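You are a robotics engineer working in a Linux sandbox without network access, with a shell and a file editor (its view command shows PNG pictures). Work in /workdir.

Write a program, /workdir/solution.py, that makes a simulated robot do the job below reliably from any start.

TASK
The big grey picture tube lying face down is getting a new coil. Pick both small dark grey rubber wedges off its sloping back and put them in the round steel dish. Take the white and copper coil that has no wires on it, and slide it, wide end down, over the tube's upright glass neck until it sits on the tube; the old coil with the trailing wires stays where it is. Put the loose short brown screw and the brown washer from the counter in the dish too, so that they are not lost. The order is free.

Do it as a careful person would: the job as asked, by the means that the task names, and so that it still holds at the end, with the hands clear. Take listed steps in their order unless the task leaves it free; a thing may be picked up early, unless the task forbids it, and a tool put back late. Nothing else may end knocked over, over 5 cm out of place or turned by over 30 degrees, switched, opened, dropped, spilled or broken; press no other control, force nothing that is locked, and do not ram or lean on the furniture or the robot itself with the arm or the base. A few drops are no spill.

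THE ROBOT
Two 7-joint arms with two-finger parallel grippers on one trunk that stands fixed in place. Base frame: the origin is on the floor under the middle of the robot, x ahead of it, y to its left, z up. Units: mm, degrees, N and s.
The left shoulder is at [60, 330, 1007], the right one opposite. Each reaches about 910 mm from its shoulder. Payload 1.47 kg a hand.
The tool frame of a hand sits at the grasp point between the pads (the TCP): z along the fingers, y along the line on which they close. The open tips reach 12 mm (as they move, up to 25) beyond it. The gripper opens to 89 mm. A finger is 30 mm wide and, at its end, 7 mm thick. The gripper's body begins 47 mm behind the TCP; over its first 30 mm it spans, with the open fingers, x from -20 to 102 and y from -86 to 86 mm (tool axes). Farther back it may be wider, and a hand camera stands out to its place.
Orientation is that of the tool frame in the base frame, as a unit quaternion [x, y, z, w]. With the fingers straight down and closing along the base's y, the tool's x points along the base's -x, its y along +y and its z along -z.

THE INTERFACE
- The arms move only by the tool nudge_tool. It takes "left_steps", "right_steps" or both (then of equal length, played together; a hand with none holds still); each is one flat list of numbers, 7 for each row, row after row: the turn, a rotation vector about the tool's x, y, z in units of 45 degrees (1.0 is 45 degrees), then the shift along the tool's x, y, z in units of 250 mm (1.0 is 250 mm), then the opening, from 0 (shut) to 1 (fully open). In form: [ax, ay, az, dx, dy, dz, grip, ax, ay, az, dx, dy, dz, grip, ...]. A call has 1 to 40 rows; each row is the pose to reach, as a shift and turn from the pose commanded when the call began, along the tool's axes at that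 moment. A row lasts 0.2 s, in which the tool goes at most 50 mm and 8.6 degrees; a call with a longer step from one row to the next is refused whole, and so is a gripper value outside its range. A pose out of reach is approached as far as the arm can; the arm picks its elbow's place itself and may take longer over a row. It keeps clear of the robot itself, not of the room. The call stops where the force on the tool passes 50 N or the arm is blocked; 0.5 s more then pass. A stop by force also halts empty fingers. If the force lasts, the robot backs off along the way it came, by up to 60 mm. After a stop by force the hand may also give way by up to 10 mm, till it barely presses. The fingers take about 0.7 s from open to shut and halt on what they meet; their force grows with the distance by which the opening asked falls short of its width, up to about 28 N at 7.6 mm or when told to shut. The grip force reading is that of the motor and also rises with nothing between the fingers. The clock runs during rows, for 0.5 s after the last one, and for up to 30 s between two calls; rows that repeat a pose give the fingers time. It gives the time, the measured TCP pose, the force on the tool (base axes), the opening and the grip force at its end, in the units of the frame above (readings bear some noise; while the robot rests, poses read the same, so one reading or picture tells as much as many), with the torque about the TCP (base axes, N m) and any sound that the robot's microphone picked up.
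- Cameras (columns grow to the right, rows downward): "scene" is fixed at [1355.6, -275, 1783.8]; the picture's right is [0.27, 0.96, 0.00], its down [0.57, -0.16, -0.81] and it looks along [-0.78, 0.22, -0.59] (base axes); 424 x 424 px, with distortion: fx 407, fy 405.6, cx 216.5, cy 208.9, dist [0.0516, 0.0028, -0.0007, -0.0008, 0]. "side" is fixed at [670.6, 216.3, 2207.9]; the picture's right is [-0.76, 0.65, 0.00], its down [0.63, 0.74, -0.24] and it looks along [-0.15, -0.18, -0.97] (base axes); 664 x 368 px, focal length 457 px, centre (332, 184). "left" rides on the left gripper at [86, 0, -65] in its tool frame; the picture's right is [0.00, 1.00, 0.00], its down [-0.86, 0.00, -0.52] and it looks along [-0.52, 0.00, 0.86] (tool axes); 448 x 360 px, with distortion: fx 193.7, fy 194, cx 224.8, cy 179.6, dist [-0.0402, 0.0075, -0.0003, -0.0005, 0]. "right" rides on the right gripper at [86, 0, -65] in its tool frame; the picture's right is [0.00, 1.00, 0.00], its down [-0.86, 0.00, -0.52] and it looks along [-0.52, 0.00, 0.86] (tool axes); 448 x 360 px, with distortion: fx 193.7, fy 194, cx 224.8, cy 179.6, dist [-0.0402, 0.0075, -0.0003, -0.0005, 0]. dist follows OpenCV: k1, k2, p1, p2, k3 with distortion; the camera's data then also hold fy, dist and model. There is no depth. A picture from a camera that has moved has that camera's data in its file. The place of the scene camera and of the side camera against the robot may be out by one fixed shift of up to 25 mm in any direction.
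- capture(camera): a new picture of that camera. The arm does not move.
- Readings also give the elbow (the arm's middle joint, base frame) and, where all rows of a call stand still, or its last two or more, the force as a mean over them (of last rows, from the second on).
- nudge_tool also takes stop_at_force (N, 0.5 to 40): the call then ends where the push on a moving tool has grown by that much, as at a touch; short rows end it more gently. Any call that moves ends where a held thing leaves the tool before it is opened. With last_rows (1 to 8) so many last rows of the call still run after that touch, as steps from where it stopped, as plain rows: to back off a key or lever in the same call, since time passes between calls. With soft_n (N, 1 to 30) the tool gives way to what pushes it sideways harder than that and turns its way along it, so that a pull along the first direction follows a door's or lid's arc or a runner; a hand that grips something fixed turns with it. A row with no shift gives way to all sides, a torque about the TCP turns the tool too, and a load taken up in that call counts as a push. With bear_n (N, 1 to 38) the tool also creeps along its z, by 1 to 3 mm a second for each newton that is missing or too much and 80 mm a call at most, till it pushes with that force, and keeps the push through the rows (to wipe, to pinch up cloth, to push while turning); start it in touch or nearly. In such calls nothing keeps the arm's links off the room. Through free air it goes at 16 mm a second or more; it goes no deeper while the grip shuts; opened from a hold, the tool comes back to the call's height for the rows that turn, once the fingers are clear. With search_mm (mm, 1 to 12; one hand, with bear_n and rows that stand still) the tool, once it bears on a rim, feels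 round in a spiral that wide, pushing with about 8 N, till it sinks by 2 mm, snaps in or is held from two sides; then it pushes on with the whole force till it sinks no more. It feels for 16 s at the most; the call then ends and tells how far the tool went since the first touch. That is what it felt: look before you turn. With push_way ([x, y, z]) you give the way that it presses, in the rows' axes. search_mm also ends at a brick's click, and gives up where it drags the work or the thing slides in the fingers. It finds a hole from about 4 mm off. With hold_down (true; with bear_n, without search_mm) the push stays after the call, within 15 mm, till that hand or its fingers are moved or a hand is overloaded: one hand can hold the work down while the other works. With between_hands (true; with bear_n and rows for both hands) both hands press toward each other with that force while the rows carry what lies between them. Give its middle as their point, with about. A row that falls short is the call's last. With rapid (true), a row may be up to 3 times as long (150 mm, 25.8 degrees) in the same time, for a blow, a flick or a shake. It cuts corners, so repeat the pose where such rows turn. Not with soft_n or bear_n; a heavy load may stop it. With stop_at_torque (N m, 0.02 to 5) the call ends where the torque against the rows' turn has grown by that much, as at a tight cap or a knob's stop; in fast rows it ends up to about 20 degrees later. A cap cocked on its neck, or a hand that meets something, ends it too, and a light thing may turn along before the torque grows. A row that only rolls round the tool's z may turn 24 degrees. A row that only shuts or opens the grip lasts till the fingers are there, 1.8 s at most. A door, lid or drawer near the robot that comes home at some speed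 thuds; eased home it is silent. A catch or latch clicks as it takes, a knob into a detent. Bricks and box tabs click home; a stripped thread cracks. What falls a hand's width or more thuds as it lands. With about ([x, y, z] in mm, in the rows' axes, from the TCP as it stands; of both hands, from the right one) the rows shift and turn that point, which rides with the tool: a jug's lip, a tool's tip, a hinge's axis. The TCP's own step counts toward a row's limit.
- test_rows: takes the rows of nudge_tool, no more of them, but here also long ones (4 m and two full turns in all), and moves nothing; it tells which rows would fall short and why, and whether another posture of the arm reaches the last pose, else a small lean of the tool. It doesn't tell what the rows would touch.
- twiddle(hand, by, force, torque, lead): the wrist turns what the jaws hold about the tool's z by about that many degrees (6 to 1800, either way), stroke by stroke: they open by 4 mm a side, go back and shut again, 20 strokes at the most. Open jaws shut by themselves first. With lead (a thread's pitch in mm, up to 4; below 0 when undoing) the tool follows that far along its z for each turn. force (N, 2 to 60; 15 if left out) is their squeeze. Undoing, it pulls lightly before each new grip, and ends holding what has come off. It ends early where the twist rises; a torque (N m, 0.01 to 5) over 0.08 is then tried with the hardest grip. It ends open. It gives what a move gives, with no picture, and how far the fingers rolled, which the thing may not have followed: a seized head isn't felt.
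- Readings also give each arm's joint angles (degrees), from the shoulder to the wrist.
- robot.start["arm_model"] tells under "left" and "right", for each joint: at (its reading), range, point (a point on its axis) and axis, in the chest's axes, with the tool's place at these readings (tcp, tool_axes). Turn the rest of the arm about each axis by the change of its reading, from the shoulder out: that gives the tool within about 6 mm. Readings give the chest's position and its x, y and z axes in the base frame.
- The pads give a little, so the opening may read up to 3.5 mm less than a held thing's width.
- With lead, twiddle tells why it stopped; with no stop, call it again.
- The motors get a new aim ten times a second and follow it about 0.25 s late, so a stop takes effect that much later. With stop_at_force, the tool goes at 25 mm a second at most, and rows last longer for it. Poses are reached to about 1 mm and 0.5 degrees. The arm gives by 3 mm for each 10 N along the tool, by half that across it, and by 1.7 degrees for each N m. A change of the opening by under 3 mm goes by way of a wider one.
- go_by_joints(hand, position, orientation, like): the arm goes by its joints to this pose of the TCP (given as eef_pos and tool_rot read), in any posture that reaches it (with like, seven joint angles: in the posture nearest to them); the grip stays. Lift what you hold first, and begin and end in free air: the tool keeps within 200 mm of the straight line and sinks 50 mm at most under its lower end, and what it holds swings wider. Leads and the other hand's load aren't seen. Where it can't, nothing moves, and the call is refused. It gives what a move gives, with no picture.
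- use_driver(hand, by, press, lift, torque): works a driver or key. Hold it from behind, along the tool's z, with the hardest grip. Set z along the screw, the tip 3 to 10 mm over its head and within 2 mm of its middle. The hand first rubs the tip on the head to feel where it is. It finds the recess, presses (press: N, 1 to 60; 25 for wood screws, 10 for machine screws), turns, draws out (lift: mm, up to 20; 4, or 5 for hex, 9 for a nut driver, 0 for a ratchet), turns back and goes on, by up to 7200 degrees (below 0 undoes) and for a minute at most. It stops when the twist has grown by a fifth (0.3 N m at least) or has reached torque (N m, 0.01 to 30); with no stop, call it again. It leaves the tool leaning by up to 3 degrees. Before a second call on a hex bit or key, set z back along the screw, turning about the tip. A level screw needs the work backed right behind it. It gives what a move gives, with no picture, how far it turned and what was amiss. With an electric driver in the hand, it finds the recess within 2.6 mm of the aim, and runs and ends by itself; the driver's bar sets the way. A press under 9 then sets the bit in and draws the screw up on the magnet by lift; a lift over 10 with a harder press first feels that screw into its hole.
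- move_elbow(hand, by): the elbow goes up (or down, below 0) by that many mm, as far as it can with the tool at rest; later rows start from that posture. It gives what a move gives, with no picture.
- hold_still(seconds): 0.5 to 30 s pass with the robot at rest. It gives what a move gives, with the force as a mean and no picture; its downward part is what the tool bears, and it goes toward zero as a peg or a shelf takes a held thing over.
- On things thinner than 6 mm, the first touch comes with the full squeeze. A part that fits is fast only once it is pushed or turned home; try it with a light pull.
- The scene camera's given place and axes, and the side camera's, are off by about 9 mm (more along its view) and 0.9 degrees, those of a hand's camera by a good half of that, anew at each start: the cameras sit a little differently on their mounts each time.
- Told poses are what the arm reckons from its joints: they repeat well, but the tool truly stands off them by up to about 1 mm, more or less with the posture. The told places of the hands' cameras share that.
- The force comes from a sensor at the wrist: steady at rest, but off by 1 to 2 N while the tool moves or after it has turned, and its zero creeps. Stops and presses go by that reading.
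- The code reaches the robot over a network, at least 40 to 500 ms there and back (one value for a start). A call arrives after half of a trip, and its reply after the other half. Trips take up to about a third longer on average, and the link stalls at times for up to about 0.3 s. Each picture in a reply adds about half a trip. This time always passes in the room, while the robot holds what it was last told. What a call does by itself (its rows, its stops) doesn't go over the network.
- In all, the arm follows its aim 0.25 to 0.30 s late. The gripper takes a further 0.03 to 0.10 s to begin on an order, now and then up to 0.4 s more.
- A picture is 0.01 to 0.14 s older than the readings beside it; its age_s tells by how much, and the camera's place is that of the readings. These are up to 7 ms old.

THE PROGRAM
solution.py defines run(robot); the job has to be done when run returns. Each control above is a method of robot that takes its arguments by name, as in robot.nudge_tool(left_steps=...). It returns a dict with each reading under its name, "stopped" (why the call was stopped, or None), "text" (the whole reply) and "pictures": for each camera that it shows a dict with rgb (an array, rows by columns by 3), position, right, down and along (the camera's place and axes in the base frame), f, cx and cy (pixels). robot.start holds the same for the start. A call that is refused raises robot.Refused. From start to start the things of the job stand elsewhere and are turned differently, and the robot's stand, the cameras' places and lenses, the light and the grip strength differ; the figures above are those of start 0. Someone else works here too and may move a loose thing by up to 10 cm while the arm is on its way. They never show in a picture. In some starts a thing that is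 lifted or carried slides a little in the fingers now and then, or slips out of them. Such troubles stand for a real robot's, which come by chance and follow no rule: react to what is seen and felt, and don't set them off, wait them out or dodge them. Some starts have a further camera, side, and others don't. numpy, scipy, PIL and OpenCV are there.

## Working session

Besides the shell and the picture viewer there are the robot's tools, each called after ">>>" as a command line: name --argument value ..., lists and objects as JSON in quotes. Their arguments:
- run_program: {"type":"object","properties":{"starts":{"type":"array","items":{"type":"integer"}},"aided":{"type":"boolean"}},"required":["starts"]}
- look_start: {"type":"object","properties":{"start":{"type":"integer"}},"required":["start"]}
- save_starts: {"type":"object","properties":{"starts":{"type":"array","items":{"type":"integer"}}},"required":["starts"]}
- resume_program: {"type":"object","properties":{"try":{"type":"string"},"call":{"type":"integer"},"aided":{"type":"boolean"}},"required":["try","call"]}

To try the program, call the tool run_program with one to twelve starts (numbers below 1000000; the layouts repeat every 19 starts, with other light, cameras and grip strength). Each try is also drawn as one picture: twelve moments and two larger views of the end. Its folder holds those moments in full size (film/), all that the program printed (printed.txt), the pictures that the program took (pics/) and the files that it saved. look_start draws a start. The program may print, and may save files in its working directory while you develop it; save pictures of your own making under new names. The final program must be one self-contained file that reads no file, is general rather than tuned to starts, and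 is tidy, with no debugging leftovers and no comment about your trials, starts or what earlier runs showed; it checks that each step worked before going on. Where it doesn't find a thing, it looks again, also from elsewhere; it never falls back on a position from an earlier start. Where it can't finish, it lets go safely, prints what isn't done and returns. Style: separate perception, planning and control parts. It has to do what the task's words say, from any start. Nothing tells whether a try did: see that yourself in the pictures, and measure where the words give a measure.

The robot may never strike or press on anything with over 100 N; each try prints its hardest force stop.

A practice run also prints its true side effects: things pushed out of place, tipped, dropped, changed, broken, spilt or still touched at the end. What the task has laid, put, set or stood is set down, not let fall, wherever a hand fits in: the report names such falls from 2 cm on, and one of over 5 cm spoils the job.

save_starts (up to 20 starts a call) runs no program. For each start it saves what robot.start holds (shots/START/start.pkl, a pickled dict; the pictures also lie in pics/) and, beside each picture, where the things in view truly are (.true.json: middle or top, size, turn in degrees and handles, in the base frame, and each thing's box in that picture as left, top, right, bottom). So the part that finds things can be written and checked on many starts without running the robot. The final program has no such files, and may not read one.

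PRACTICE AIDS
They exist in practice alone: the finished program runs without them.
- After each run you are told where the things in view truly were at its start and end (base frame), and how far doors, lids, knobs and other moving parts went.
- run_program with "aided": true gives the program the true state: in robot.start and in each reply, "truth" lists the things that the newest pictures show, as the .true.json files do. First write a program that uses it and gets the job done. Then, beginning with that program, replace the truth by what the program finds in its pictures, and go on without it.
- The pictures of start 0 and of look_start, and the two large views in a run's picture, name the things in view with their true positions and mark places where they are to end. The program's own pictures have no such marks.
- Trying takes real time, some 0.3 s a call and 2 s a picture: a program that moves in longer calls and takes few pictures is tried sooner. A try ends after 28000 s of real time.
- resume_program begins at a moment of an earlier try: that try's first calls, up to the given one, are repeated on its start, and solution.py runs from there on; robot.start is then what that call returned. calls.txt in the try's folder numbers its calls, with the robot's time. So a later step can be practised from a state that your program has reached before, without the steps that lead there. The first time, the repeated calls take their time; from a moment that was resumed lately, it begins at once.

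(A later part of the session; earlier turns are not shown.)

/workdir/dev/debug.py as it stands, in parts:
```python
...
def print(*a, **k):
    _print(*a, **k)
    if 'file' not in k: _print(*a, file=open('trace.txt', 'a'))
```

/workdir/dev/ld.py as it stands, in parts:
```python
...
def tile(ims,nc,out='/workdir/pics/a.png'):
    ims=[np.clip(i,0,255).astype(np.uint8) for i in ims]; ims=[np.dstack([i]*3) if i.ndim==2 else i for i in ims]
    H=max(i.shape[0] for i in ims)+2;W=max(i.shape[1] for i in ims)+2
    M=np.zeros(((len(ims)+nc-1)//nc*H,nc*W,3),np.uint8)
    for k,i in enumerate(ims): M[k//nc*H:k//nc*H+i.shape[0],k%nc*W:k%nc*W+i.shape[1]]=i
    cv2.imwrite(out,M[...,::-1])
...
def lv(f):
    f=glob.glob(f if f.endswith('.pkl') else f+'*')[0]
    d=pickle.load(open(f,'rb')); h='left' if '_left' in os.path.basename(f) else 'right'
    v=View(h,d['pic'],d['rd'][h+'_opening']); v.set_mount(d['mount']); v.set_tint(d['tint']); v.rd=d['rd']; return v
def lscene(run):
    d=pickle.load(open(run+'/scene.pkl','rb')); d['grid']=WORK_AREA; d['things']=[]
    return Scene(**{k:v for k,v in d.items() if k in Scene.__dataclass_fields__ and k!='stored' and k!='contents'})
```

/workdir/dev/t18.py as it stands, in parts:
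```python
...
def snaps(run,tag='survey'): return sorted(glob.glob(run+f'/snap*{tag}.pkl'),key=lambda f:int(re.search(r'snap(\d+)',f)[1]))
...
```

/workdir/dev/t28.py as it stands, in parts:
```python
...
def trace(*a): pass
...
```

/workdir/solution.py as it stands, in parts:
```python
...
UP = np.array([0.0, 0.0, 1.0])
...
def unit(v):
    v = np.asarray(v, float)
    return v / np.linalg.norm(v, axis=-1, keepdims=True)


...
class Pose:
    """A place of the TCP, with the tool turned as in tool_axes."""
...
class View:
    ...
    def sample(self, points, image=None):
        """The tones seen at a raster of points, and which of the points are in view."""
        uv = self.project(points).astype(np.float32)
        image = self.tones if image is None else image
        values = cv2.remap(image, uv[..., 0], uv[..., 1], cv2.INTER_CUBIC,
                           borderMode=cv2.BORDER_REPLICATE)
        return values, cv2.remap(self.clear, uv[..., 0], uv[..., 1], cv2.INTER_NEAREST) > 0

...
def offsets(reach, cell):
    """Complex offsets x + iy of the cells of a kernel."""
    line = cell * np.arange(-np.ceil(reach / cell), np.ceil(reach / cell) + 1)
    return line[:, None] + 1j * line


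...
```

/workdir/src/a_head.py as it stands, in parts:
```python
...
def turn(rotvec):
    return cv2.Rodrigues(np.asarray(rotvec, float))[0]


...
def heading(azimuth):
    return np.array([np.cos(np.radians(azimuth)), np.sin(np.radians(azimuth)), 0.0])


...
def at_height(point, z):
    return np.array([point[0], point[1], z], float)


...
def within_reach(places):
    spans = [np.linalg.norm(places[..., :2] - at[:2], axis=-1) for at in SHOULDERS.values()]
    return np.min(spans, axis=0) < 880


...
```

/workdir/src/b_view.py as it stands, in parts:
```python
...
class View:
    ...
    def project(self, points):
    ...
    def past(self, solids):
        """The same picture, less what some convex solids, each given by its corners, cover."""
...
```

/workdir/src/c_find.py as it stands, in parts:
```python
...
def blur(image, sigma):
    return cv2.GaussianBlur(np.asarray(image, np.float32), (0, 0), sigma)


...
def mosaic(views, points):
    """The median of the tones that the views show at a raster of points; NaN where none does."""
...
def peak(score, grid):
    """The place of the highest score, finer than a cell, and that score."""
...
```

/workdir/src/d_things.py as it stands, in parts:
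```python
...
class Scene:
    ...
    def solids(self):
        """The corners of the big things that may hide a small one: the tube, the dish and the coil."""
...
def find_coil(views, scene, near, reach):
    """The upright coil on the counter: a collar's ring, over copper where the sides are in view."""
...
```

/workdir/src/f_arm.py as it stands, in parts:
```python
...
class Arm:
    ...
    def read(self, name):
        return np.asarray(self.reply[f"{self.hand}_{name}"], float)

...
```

View /workdir/runs/033_start37/film.png

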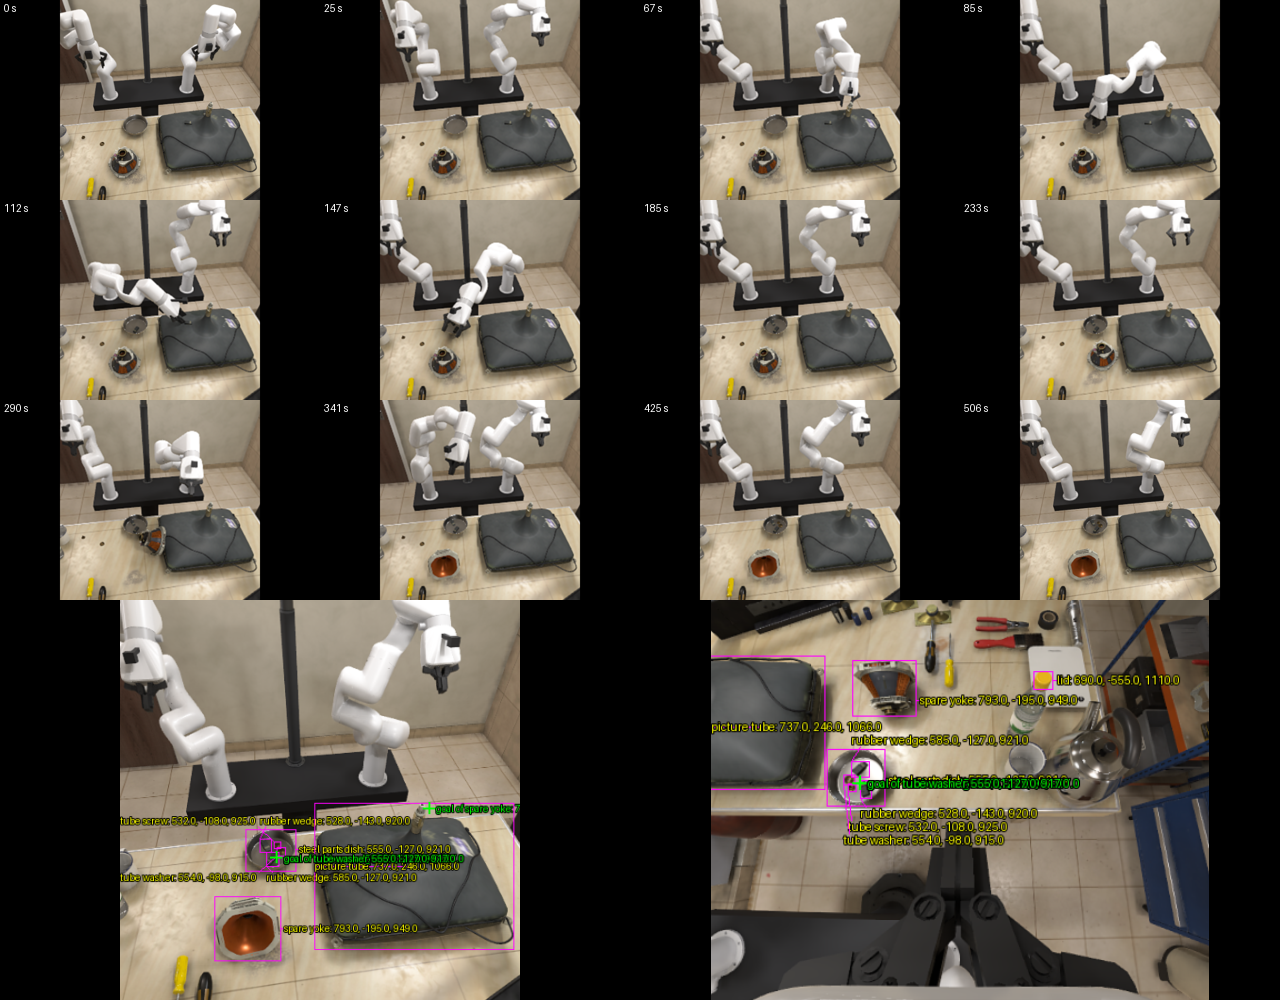

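```bash
cd /workdir && cat > dev/t30.py <<'E'
import glob,re
for run in sorted(glob.glob('/workdir/runs/0[123]*_start*')):
    try: L=open(run+'/trace.txt').read().splitlines()
    except: continue
    if run.split('/')[-1][:3] not in ('011','025','026','032','033'): continue
    out=[]
    P=open(run+'/printed.txt').read()
    for i,l in enumerate(L):
        m=re.match(r'held ([\d.]+)',l)
        if m and float(m[1])>33:
            end=next((x for x in L[i+1:] if x.startswith(('held','Setback','seat '))),'')
            out.append(f"{m[1]}{'*SLIP' if 'slipped' in end else ''}")
    print(run[-11:],out,P.count('coil slipped'),P.count('slipped'))
E
python3 dev/t30.py; grep -n "left the tool" runs/033_start37/calls.txt | cut -c1-300; head -5 runs/033_start37/calls.txt
```

```text
025_start25 ['51.3'] 0 0
025_start26 ['44.8', '52.5'] 1 2
025_start28 ['54.3'] 0 0
025_start29 ['54.7'] 0 0
026_start30 ['51.7', '60.5*SLIP'] 1 1
026_start31 ['51.6', '58.3'] 0 0
026_start32 ['54.4', '59.7'] 0 1
026_start33 ['51.7'] 0 0
026_start34 ['59.7'] 0 2
026_start35 ['58.1'] 0 0
032_start22 ['54.3', '59.1'] 0 0
032_start36 ['51.2', '60.8'] 0 1
032_start37 ['51.5*SLIP', '51.8'] 1 1
032_start38 ['59.3'] 0 0
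032_start39 ['51.7'] 0 0
032_start40 ['54.0'] 0 0
032_start41 ['54.5', '59.3'] 0 0
032_start42 ['58.1', '59.7'] 0 0
032_start43 ['51.6'] 0 0
032_start44 ['51.2'] 0 0
032_start45 ['59.2', '52.9'] 0 0
032_start46 ['59.2'] 0 1
033_start37 ['51.5*SLIP', '51.8*SLIP', '51.5*SLIP'] 3 3
033_start46 ['59.2'] 0 0
033_start47 ['54.4'] 0 0
033_start48 ['54.7'] 0 1
033_start49 ['51.5*SLIP', '58.7'] 1 1
033_start50 ['51.6', '51.6*SLIP', '51.6'] 1 1
033_start51 ['54.3', '59.7'] 0 0
033_start52 ['51.5'] 0 0
033_start53 ['59.8'] 0 0
033_start54 ['58.0'] 0 0
033_start55 ['51.3', '60.7'] 0 0
033_start56 ['51.7'] 0 0
1 3.2 s go_by_joints
2 6.8 s go_by_joints
3 7.8 s nudge_tool
4 8.8 s nudge_tool
5 10.2 s nudge_tool
```

```bash
cd /workdir
cp solution.py /workdir/dev/solution_033.py; mkdir -p bak && cp -r src bak/src_033; cat > dev/t31.py <<'E'
exec(open('/workdir/dev/t18.py').read().split("if __name__")[0])
CASES=[('027_start35',0,(702,-121,990)),('028_start35',0,(879,-479,954)),('029_start35',0,(646,-337,953)),('031_start35',0,(628,-189,953)),('033_start37',24,(793,-195,949)),('033_start37',32,(793,-195,949))]
def case(k):
    run,first,c=CASES[k]; run='/workdir/runs/'+run
    sc=lscene(run) if os.path.exists(run+'/scene.pkl') else lscene('/workdir/runs/026_start35')
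    return [lv(f) for f in snaps(run)[first:first+8]],sc,np.array(c,float)
def facing(v,c,reach,cell):
    a=unit(c-v.p); x=unit(np.cross(a,UP)); y=np.cross(a,x); o=offsets(reach,cell)
    return c+o.imag[...,None]*x+o.real[...,None]*y
if __name__=='__main__':
    ims=[]
    for k in range(len(CASES)):
        V,sc,c=case(k)
        for v in V:
            im,seen=v.sample(facing(v,c,120,1.5),v.rgb.astype(np.float32)); ims.append(im*seen[...,None])
    tile(ims,8)
E
python3 dev/t31.py
```

```text
(no output)
```

View /workdir/pics/a.png

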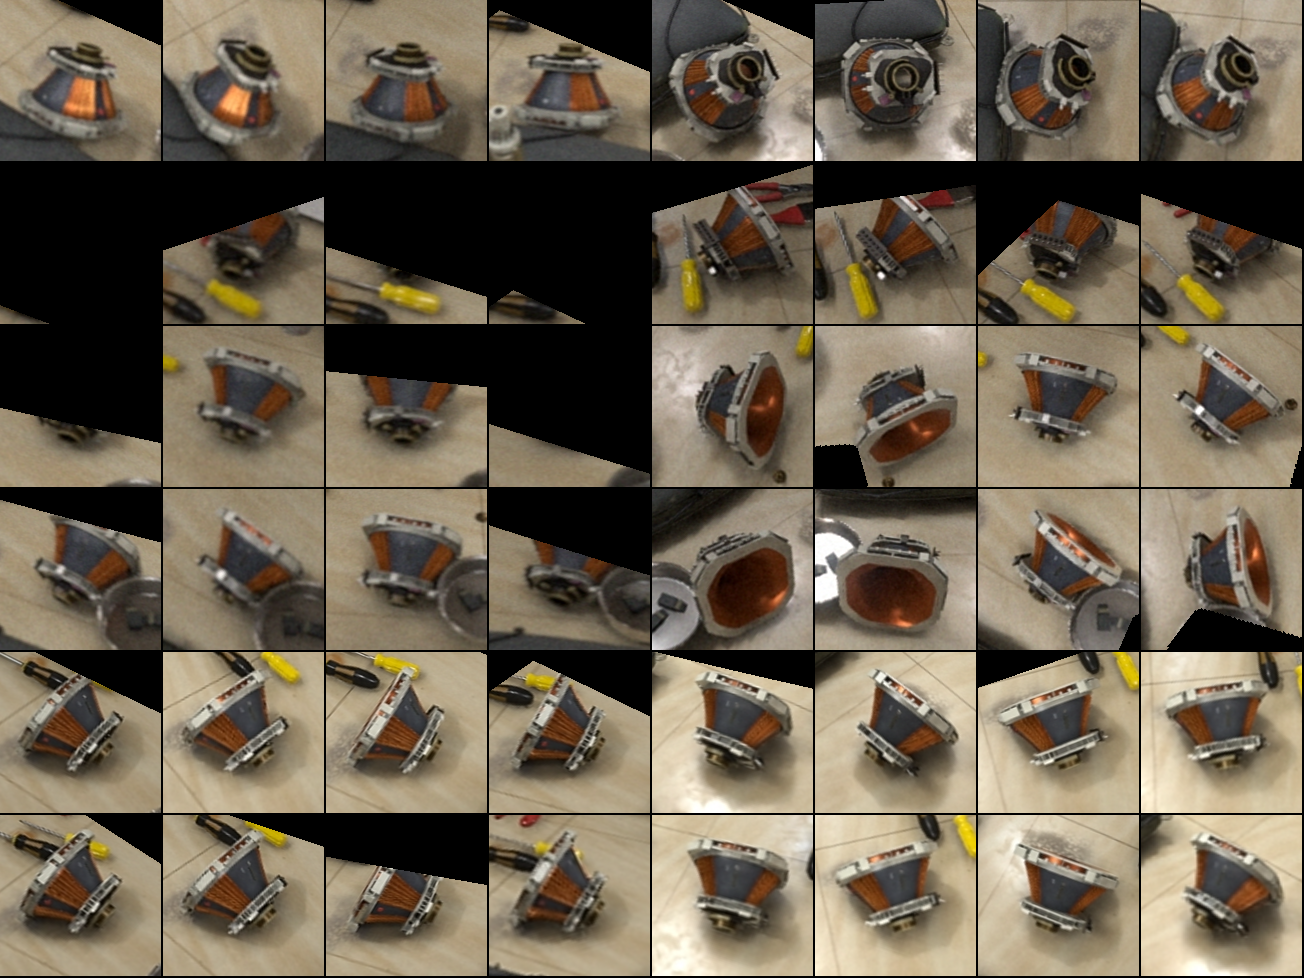

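```bash
cd /workdir && cat > dev/fc.py <<'E'
def leaning(azimuth, angle):
    """The turn that leans what stands upright by an angle toward an azimuth."""
    return turn(np.radians(angle) * np.cross(UP, heading(azimuth)))


def coil_section():
    """The coil in section, by height and radius: 0 air, 1 plastic, 2 cone, 3 inside, 4 collar."""
    h, r = np.indices((112, 90))
    outer = np.interp(h, (0, 1, 16, 17, 76, 77, 88, 89, 110, 111), (-1, 76, 76, 65, 35, 49, 49, 26, 19, -1))
    inner = np.interp(h, (0, 40, 78), (60, 36, 15))
    parts = np.choose(np.digitize(h, (17, 77, 89)), (1, 2, 1, 4))
    return np.where((r < inner + 4) & (h > 3) & (h < 77), 3, parts) * ((r >= inner) & (r < outer))


COIL_SECTION = coil_section()
# How much likelier each part than the bare counter is plain, dark, white or copper (logs).
PART_ODDS = np.array([(0, 0, 0, 0), (-0.8, 0.6, 2.0, 1.0), (-2.5, 1.6, 0.0, 3.0), (-3.0, 0.3, -1.0, 3.5), (-1.2, 1.6, 0.0, 1.0)])


def colour_classes(tones):
    light, red, yellow = np.moveaxis(tones, -1, 0)
    return np.select([red > 0.25, light < -0.5, yellow < -0.12], [3, 1, 2], 0)


def sight_lines(views, scene, middle, cell):
    """Points along lines of sight past a place, and for each line the odds of meeting each part."""
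    at, lines, odds = offsets(125, cell), [], []
    for view in views:
        along = unit(middle - view.p)
        aside = unit(np.cross(along, UP))
        points = middle + at.real[..., None] * aside + at.imag[..., None] * np.cross(along, aside)
        tones, seen = view.sample(points)
        classes, free = colour_classes(tones), view.past(scene.solids()).sample(points)[1]
        use = seen & (free | (classes == 3)) & (np.abs(at) < 125)
        lines.append(points[use][:, None] + np.arange(-110, 111, cell / 2)[:, None] * unit(points[use] - view.p)[:, None])
        odds.append(PART_ODDS.T[classes[use]])
    return np.float32(np.concatenate(lines)), np.concatenate(odds)


def coil_misfit(x, lines, odds):
    axis = np.float32(leaning(*x[3:])[:, 2])
    local = lines - np.float32(x[:3] - 55 * axis)
    h = local @ axis
    r = np.sqrt(np.maximum(np.einsum("ijk,ijk->ij", local, local) - h * h, 0))
    parts = cv2.remap(np.uint8(COIL_SECTION), r, h, cv2.INTER_NEAREST)
    rows = np.arange(len(parts))
    return -odds[rows, parts[rows, np.argmax(parts > 0, axis=1)]].sum() / len(odds)


def find_fallen_coil(views, scene):
    grid = scene.grid
    copper = mosaic(views, grid.points(scene.counter + 70.0))[..., 1] > 0.25
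    near, amount = peak(blur(copper, 30 / grid.cell) * within_reach(grid.xy), grid)
    middle = at_height(near, scene.counter + 65.0)
    coarse = sight_lines(views, scene, middle, 14.0)
    fits = []
    for azimuth, angle in itertools.product(range(0, 360, 45), (45, 110)):
        x = np.array([*middle, azimuth, angle])
        fits.append(optimize.minimize(coil_misfit, x, coarse, "Nelder-Mead", options=dict(
            initial_simplex=np.vstack([x, x + 25 * np.eye(5)]), maxfev=120)))
    x = min(fits, key=lambda fit: fit.fun).x
    fine = sight_lines(views, scene, x[:3], 6.0)
    for step in (10, 4):
        fit = optimize.minimize(coil_misfit, x, fine, "Nelder-Mead", options=dict(
            initial_simplex=np.vstack([x, x + step * np.eye(5)]), maxfev=120))
        x = fit.x
    return x, fit.fun, amount, near, sorted(round(f.fun, 2) for f in fits)[:6]
E
cat > dev/t32.py <<'E'
exec(open('/workdir/dev/t31.py').read().split("if __name__=='__main__'")[0]); exec(open('/workdir/dev/fc.py').read())
import time
ims=[]
for k in range(len(CASES)):
    V,sc,c=case(k); t=time.time(); x,f,am,near,fs=find_fallen_coil(V,sc); print(CASES[k],r(x),r(f,2),r(am,2),r(near),fs,round(time.time()-t,1))
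    A=leaning(*x[3:]); foot=x[:3]-55*A[:,2]
    for v in V:
        im=v.rgb.copy()
        if len(sys.argv)>1: im=np.array([(150,150,100),(20,20,60),(255,255,255),(255,100,0)],np.uint8)[colour_classes(v.tones)]
        im=cv2.resize(im,None,fx=3,fy=3,interpolation=cv2.INTER_CUBIC)
        for rad,h in ((76,0),(65,16.5),(49,87),(19,109.5)):
            P=foot+np.array([rad*heading(a)+h*UP for a in range(0,360,10)])@A.T
            cv2.polylines(im,[np.int32((v.project(P)+.5)*3)],True,(0,255,0),1)
        uv=((v.project(facing(v,c,120,1.5))+.5)*3).astype(np.float32)
        ims.append(cv2.remap(im,uv[...,0],uv[...,1],cv2.INTER_LINEAR))
tile(ims,8)
E
python3 dev/t32.py 1
```

```text
('027_start35', 0, (702, -121, 990)) [ 976.7 -563.3  950.5   -2.4   40.4] -0.26 0.53 [ 912.6 -538.5] [np.float64(-0.14), np.float64(-0.13), np.float64(-0.12), np.float64(-0.12), np.float64(-0.12), np.float64(-0.12)] 1.4
('028_start35', 0, (879, -479, 954)) [ 850.7 -464.8  959.1  114.3   97. ] -0.4 0.43 [ 874.7 -507. ] [np.float64(-0.56), np.float64(-0.54), np.float64(-0.54), np.float64(-0.5), np.float64(-0.49), np.float64(-0.48)] 2.5
('029_start35', 0, (646, -337, 953)) [ 948.1 -566.8  967.3  225.5   84.4] -0.2 0.52 [ 912.6 -538.5] [np.float64(-0.16), np.float64(-0.15), np.float64(-0.15), np.float64(-0.13), np.float64(-0.13), np.float64(-0.13)] 1.6
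('031_start35', 0, (628, -189, 953)) [ 942.3 -535.2  999.5    3.7   54.7] -0.24 0.52 [ 912.6 -538.5] [np.float64(-0.16), np.float64(-0.16), np.float64(-0.15), np.float64(-0.14), np.float64(-0.14), np.float64(-0.14)] 1.4
('033_start37', 24, (793, -195, 949)) [ 791.7 -195.8  934.5  182.5  108.8] -0.35 0.3 [ 793.6 -160.8] [np.float64(-0.34), np.float64(-0.33), np.float64(-0.33), np.float64(-0.28), np.float64(-0.28), np.float64(-0.27)] 4.6
('033_start37', 32, (793, -195, 949)) [ 795.4 -196.7  927.3  181.2  105.9] -0.36 0.29 [ 793.8 -162.4] [np.float64(-0.34), np.float64(-0.33), np.float64(-0.33), np.float64(-0.28), np.float64(-0.28), np.float64(-0.28)] 4.5
```

View /workdir/pics/a.png

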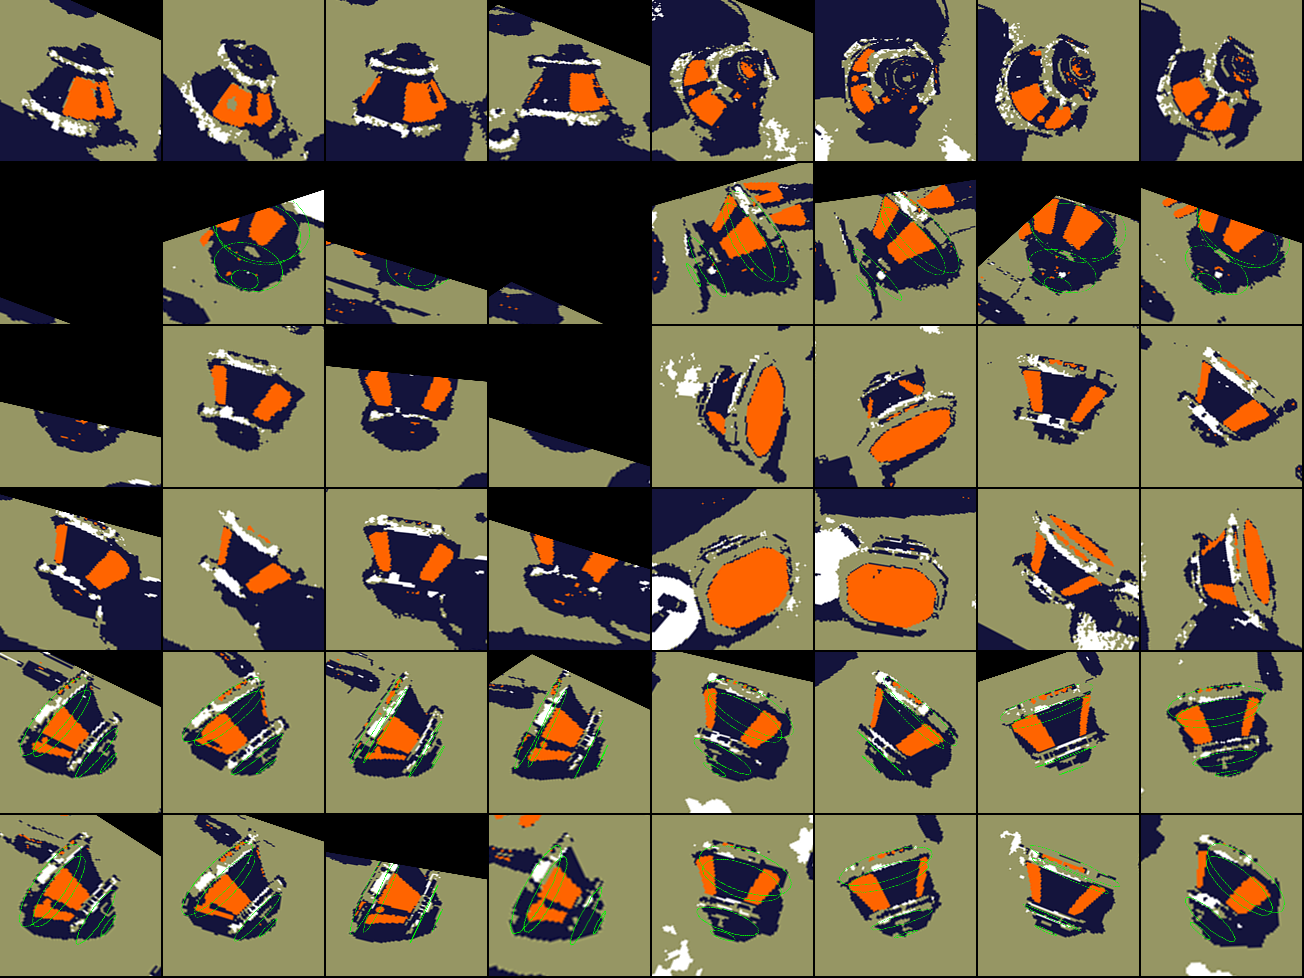

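```bash
cd /workdir && python3 - <<'E'
s=open('dev/fc.py').read()
s=s.replace('''    return np.select([red > 0.25, light < -0.5, yellow < -0.12], [3, 1, 2], 0)''','''    copper, grey = (red > 0.22) & (yellow > 0.75 * red), yellow < -0.13
    return np.select([copper, grey & (light < -0.55), grey, light < -0.7], [4, 3, 2, 1], 0)''')
s=s.replace("classes == 3","classes == 4")
s=s.replace('''np.array([(0, 0, 0, 0), (-0.8, 0.6, 2.0, 1.0), (-2.5, 1.6, 0.0, 3.0), (-3.0, 0.3, -1.0, 3.5), (-1.2, 1.6, 0.0, 1.0)])''','''np.array([(0, 0, 0, 0, 0), (-0.8, 0.3, 2.0, 1.5, 0.5), (-3.0, -0.7, -0.5, 3.0, 3.0), (-3.0, -0.5, -1.0, 0.0, 3.5), (-1.5, 1.0, 0.0, 2.0, 1.0)])''')
s=s.replace("copper = mosaic(views, grid.points(scene.counter + 70.0))[..., 1] > 0.25","copper = np.mean([(colour_classes(t) == 4) & seen for t, seen in (v.sample(grid.points(scene.counter + 70.0)) for v in views)], axis=0)")
s=s.replace("sorted(round(f.fun, 2) for f in fits)[:6]","np.round(sorted(f.fun for f in fits)[:6],2)")
open('dev/fc.py','w').write(s)
s=open('dev/t32.py').read()
s=s.replace("[(150,150,100),(20,20,60),(255,255,255),(255,100,0)]","[(150,150,100),(70,60,30),(255,255,255),(20,20,160),(255,100,0)]")
open('dev/t32.py','w').write(s)
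E
python3 dev/t32.py 1
```

```text
('027_start35', 0, (702, -121, 990)) [ 701.7 -119.6  985.9  285.5   39.7] -0.32 0.35 [ 670.8 -104.4] [-0.35 -0.35 -0.35 -0.34 -0.33 -0.27] 3.5
('028_start35', 0, (879, -479, 954)) [ 881.9 -485.7  954.7  106.6  119.4] -0.26 0.25 [ 870.  -500.1] [-0.28 -0.26 -0.25 -0.23 -0.23 -0.22] 2.5
('029_start35', 0, (646, -337, 953)) [ 647.5 -340.7  947.8   88.4  115.5] -0.35 0.2 [ 618.7 -366. ] [-0.37 -0.35 -0.32 -0.26 -0.21 -0.21] 3.4
('031_start35', 0, (628, -189, 953)) [ 626.6 -192.9  948.7   79.   115.9] -0.5 0.32 [ 627.7 -227.9] [-0.45 -0.43 -0.29 -0.29 -0.28 -0.27] 3.3
('033_start37', 24, (793, -195, 949)) [ 799.2 -193.2  942.   185.7  119.4] -0.29 0.33 [ 795.6 -161.3] [-0.25 -0.23 -0.23 -0.18 -0.17 -0.17] 4.3
('033_start37', 32, (793, -195, 949)) [ 797.8 -195.8  939.3  186.7  115.4] -0.28 0.34 [ 796.4 -162.4] [-0.27 -0.26 -0.25 -0.24 -0.22 -0.19] 4.6
```

View /workdir/pics/a.png

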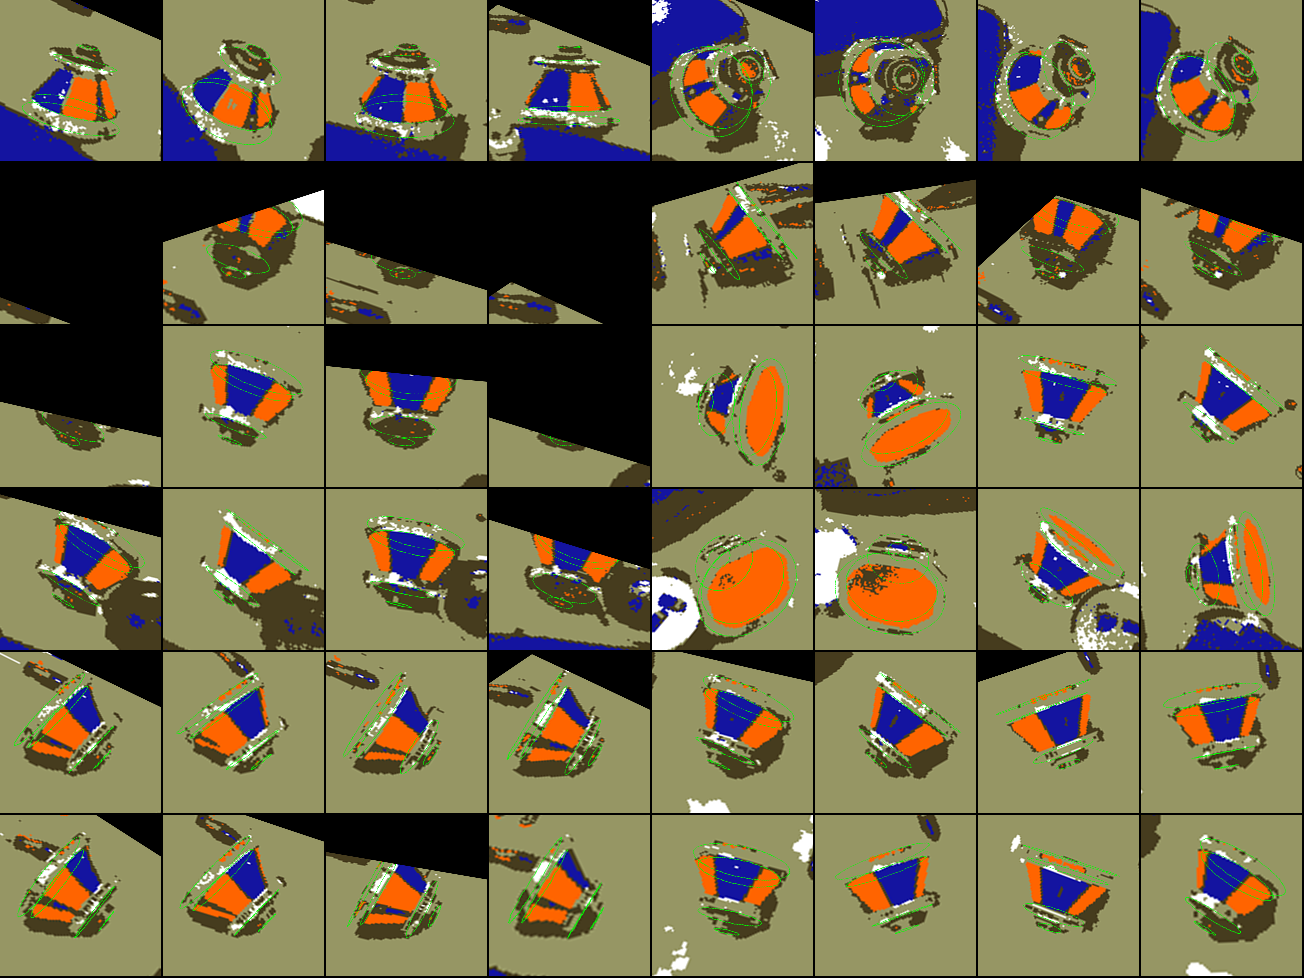

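```bash
cd /workdir && cat > dev/t33.py <<'E'
exec(open('/workdir/dev/t31.py').read().split("if __name__=='__main__'")[0]); exec(open('/workdir/dev/fc.py').read())
def trace(*a): pass
def section(q):
    h, r = np.indices((112, 90))
    outer = np.interp(h, (0, 1, q[0], q[0]+.1, q[1], q[1]+.1, q[2], q[2]+.1, 110, 111), (-1, q[3], q[3], q[4], q[5], q[6], q[6], q[7], 19, -1))
    inner = np.interp(h, (0, 40, 78), (q[8], 36, 15))
    parts = np.choose(np.digitize(h, (q[0], q[1], q[2])), (1, 2, 1, 4))
    return np.where((r < inner + 4) & (h > 2) & (h < q[1]), 3, parts) * ((r >= inner) & (r < outer))
data=[]
for run in ['032_start22','032_start36','032_start37','032_start39','032_start40','032_start46','033_start49','033_start50']:
    run='/workdir/runs/'+run; sc=lscene(run); S=snaps(run)
    V=[lv(f) for f in S[8:16]]; c=find_coil(V,sc,(650,-100),750)
    if not c: continue
    x=np.array([*c[0].foot[:2],sc.counter+55,0,0]); data.append((x,sight_lines(V,sc,x[:3],7.0)))
for k,a in zip((0,2,3,4),((285.5,39.7),(88.4,115.5),(79,115.9),(185.7,116))):
    V,sc,c=case(k); x=np.array([*c,*a]); x[2]+=sc.counter-900; data+=[(x,sight_lines(V,sc,x[:3],7.0))]*2
q=np.array([16,76,88,76,65,35,49,26,60.])
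def f(q):
    global COIL_SECTION
    COIL_SECTION=section(q); return np.mean([coil_misfit(x,*d) for x,d in data])
best=f(q); print(best)
for st in (4,2,2):
    for i in range(len(q)):
        for s in (st,-st):
            while True:
                t=q.copy(); t[i]+=s; v=f(t)
                if v<best: best,q=v,t
                else: break
    print(q,best)
f(q)
# class statistics
H=np.zeros((5,5))
for x,(lines,odds) in data:
    cls=np.array([np.argmin(np.abs(PART_ODDS.T-o).sum(1)) for o in odds])
    axis=np.float32(leaning(*x[3:])[:,2]); local=lines-np.float32(x[:3]-55*axis); h=local@axis; rr=np.sqrt(np.maximum((local**2).sum(-1)-h*h,0))
    parts=cv2.remap(np.uint8(COIL_SECTION),rr,h,cv2.INTER_NEAREST); p=parts[np.arange(len(parts)),np.argmax(parts>0,1)]
    np.add.at(H,(p,cls),1)
P=H/H.sum(1,keepdims=True); print(r(P,3)); print(r(np.log((P+.01)/(P[0]+.01)),1))
E
python3 dev/t33.py
```

```text
-0.2656506374257205
[20. 72. 76. 64. 65. 35. 49. 30. 56.] -0.31274433983672234
[18. 70. 74. 64. 65. 37. 49. 30. 58.] -0.31797703665469235
[18. 70. 74. 64. 65. 37. 49. 30. 58.] -0.31797703665469235
[[0.917 0.061 0.016 0.002 0.004]
 [0.509 0.225 0.147 0.055 0.065]
 [0.04  0.159 0.005 0.359 0.437]
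 [0.103 0.041 0.    0.    0.857]
 [0.299 0.546 0.078 0.04  0.038]]
[[ 0.   0.   0.   0.   0. ]
 [-0.6  1.2  1.8  1.7  1.7]
 [-2.9  0.9 -0.5  3.5  3.5]
 [-2.1 -0.3 -1.  -0.1  4.1]
 [-1.1  2.1  1.2  1.5  1.2]]
```

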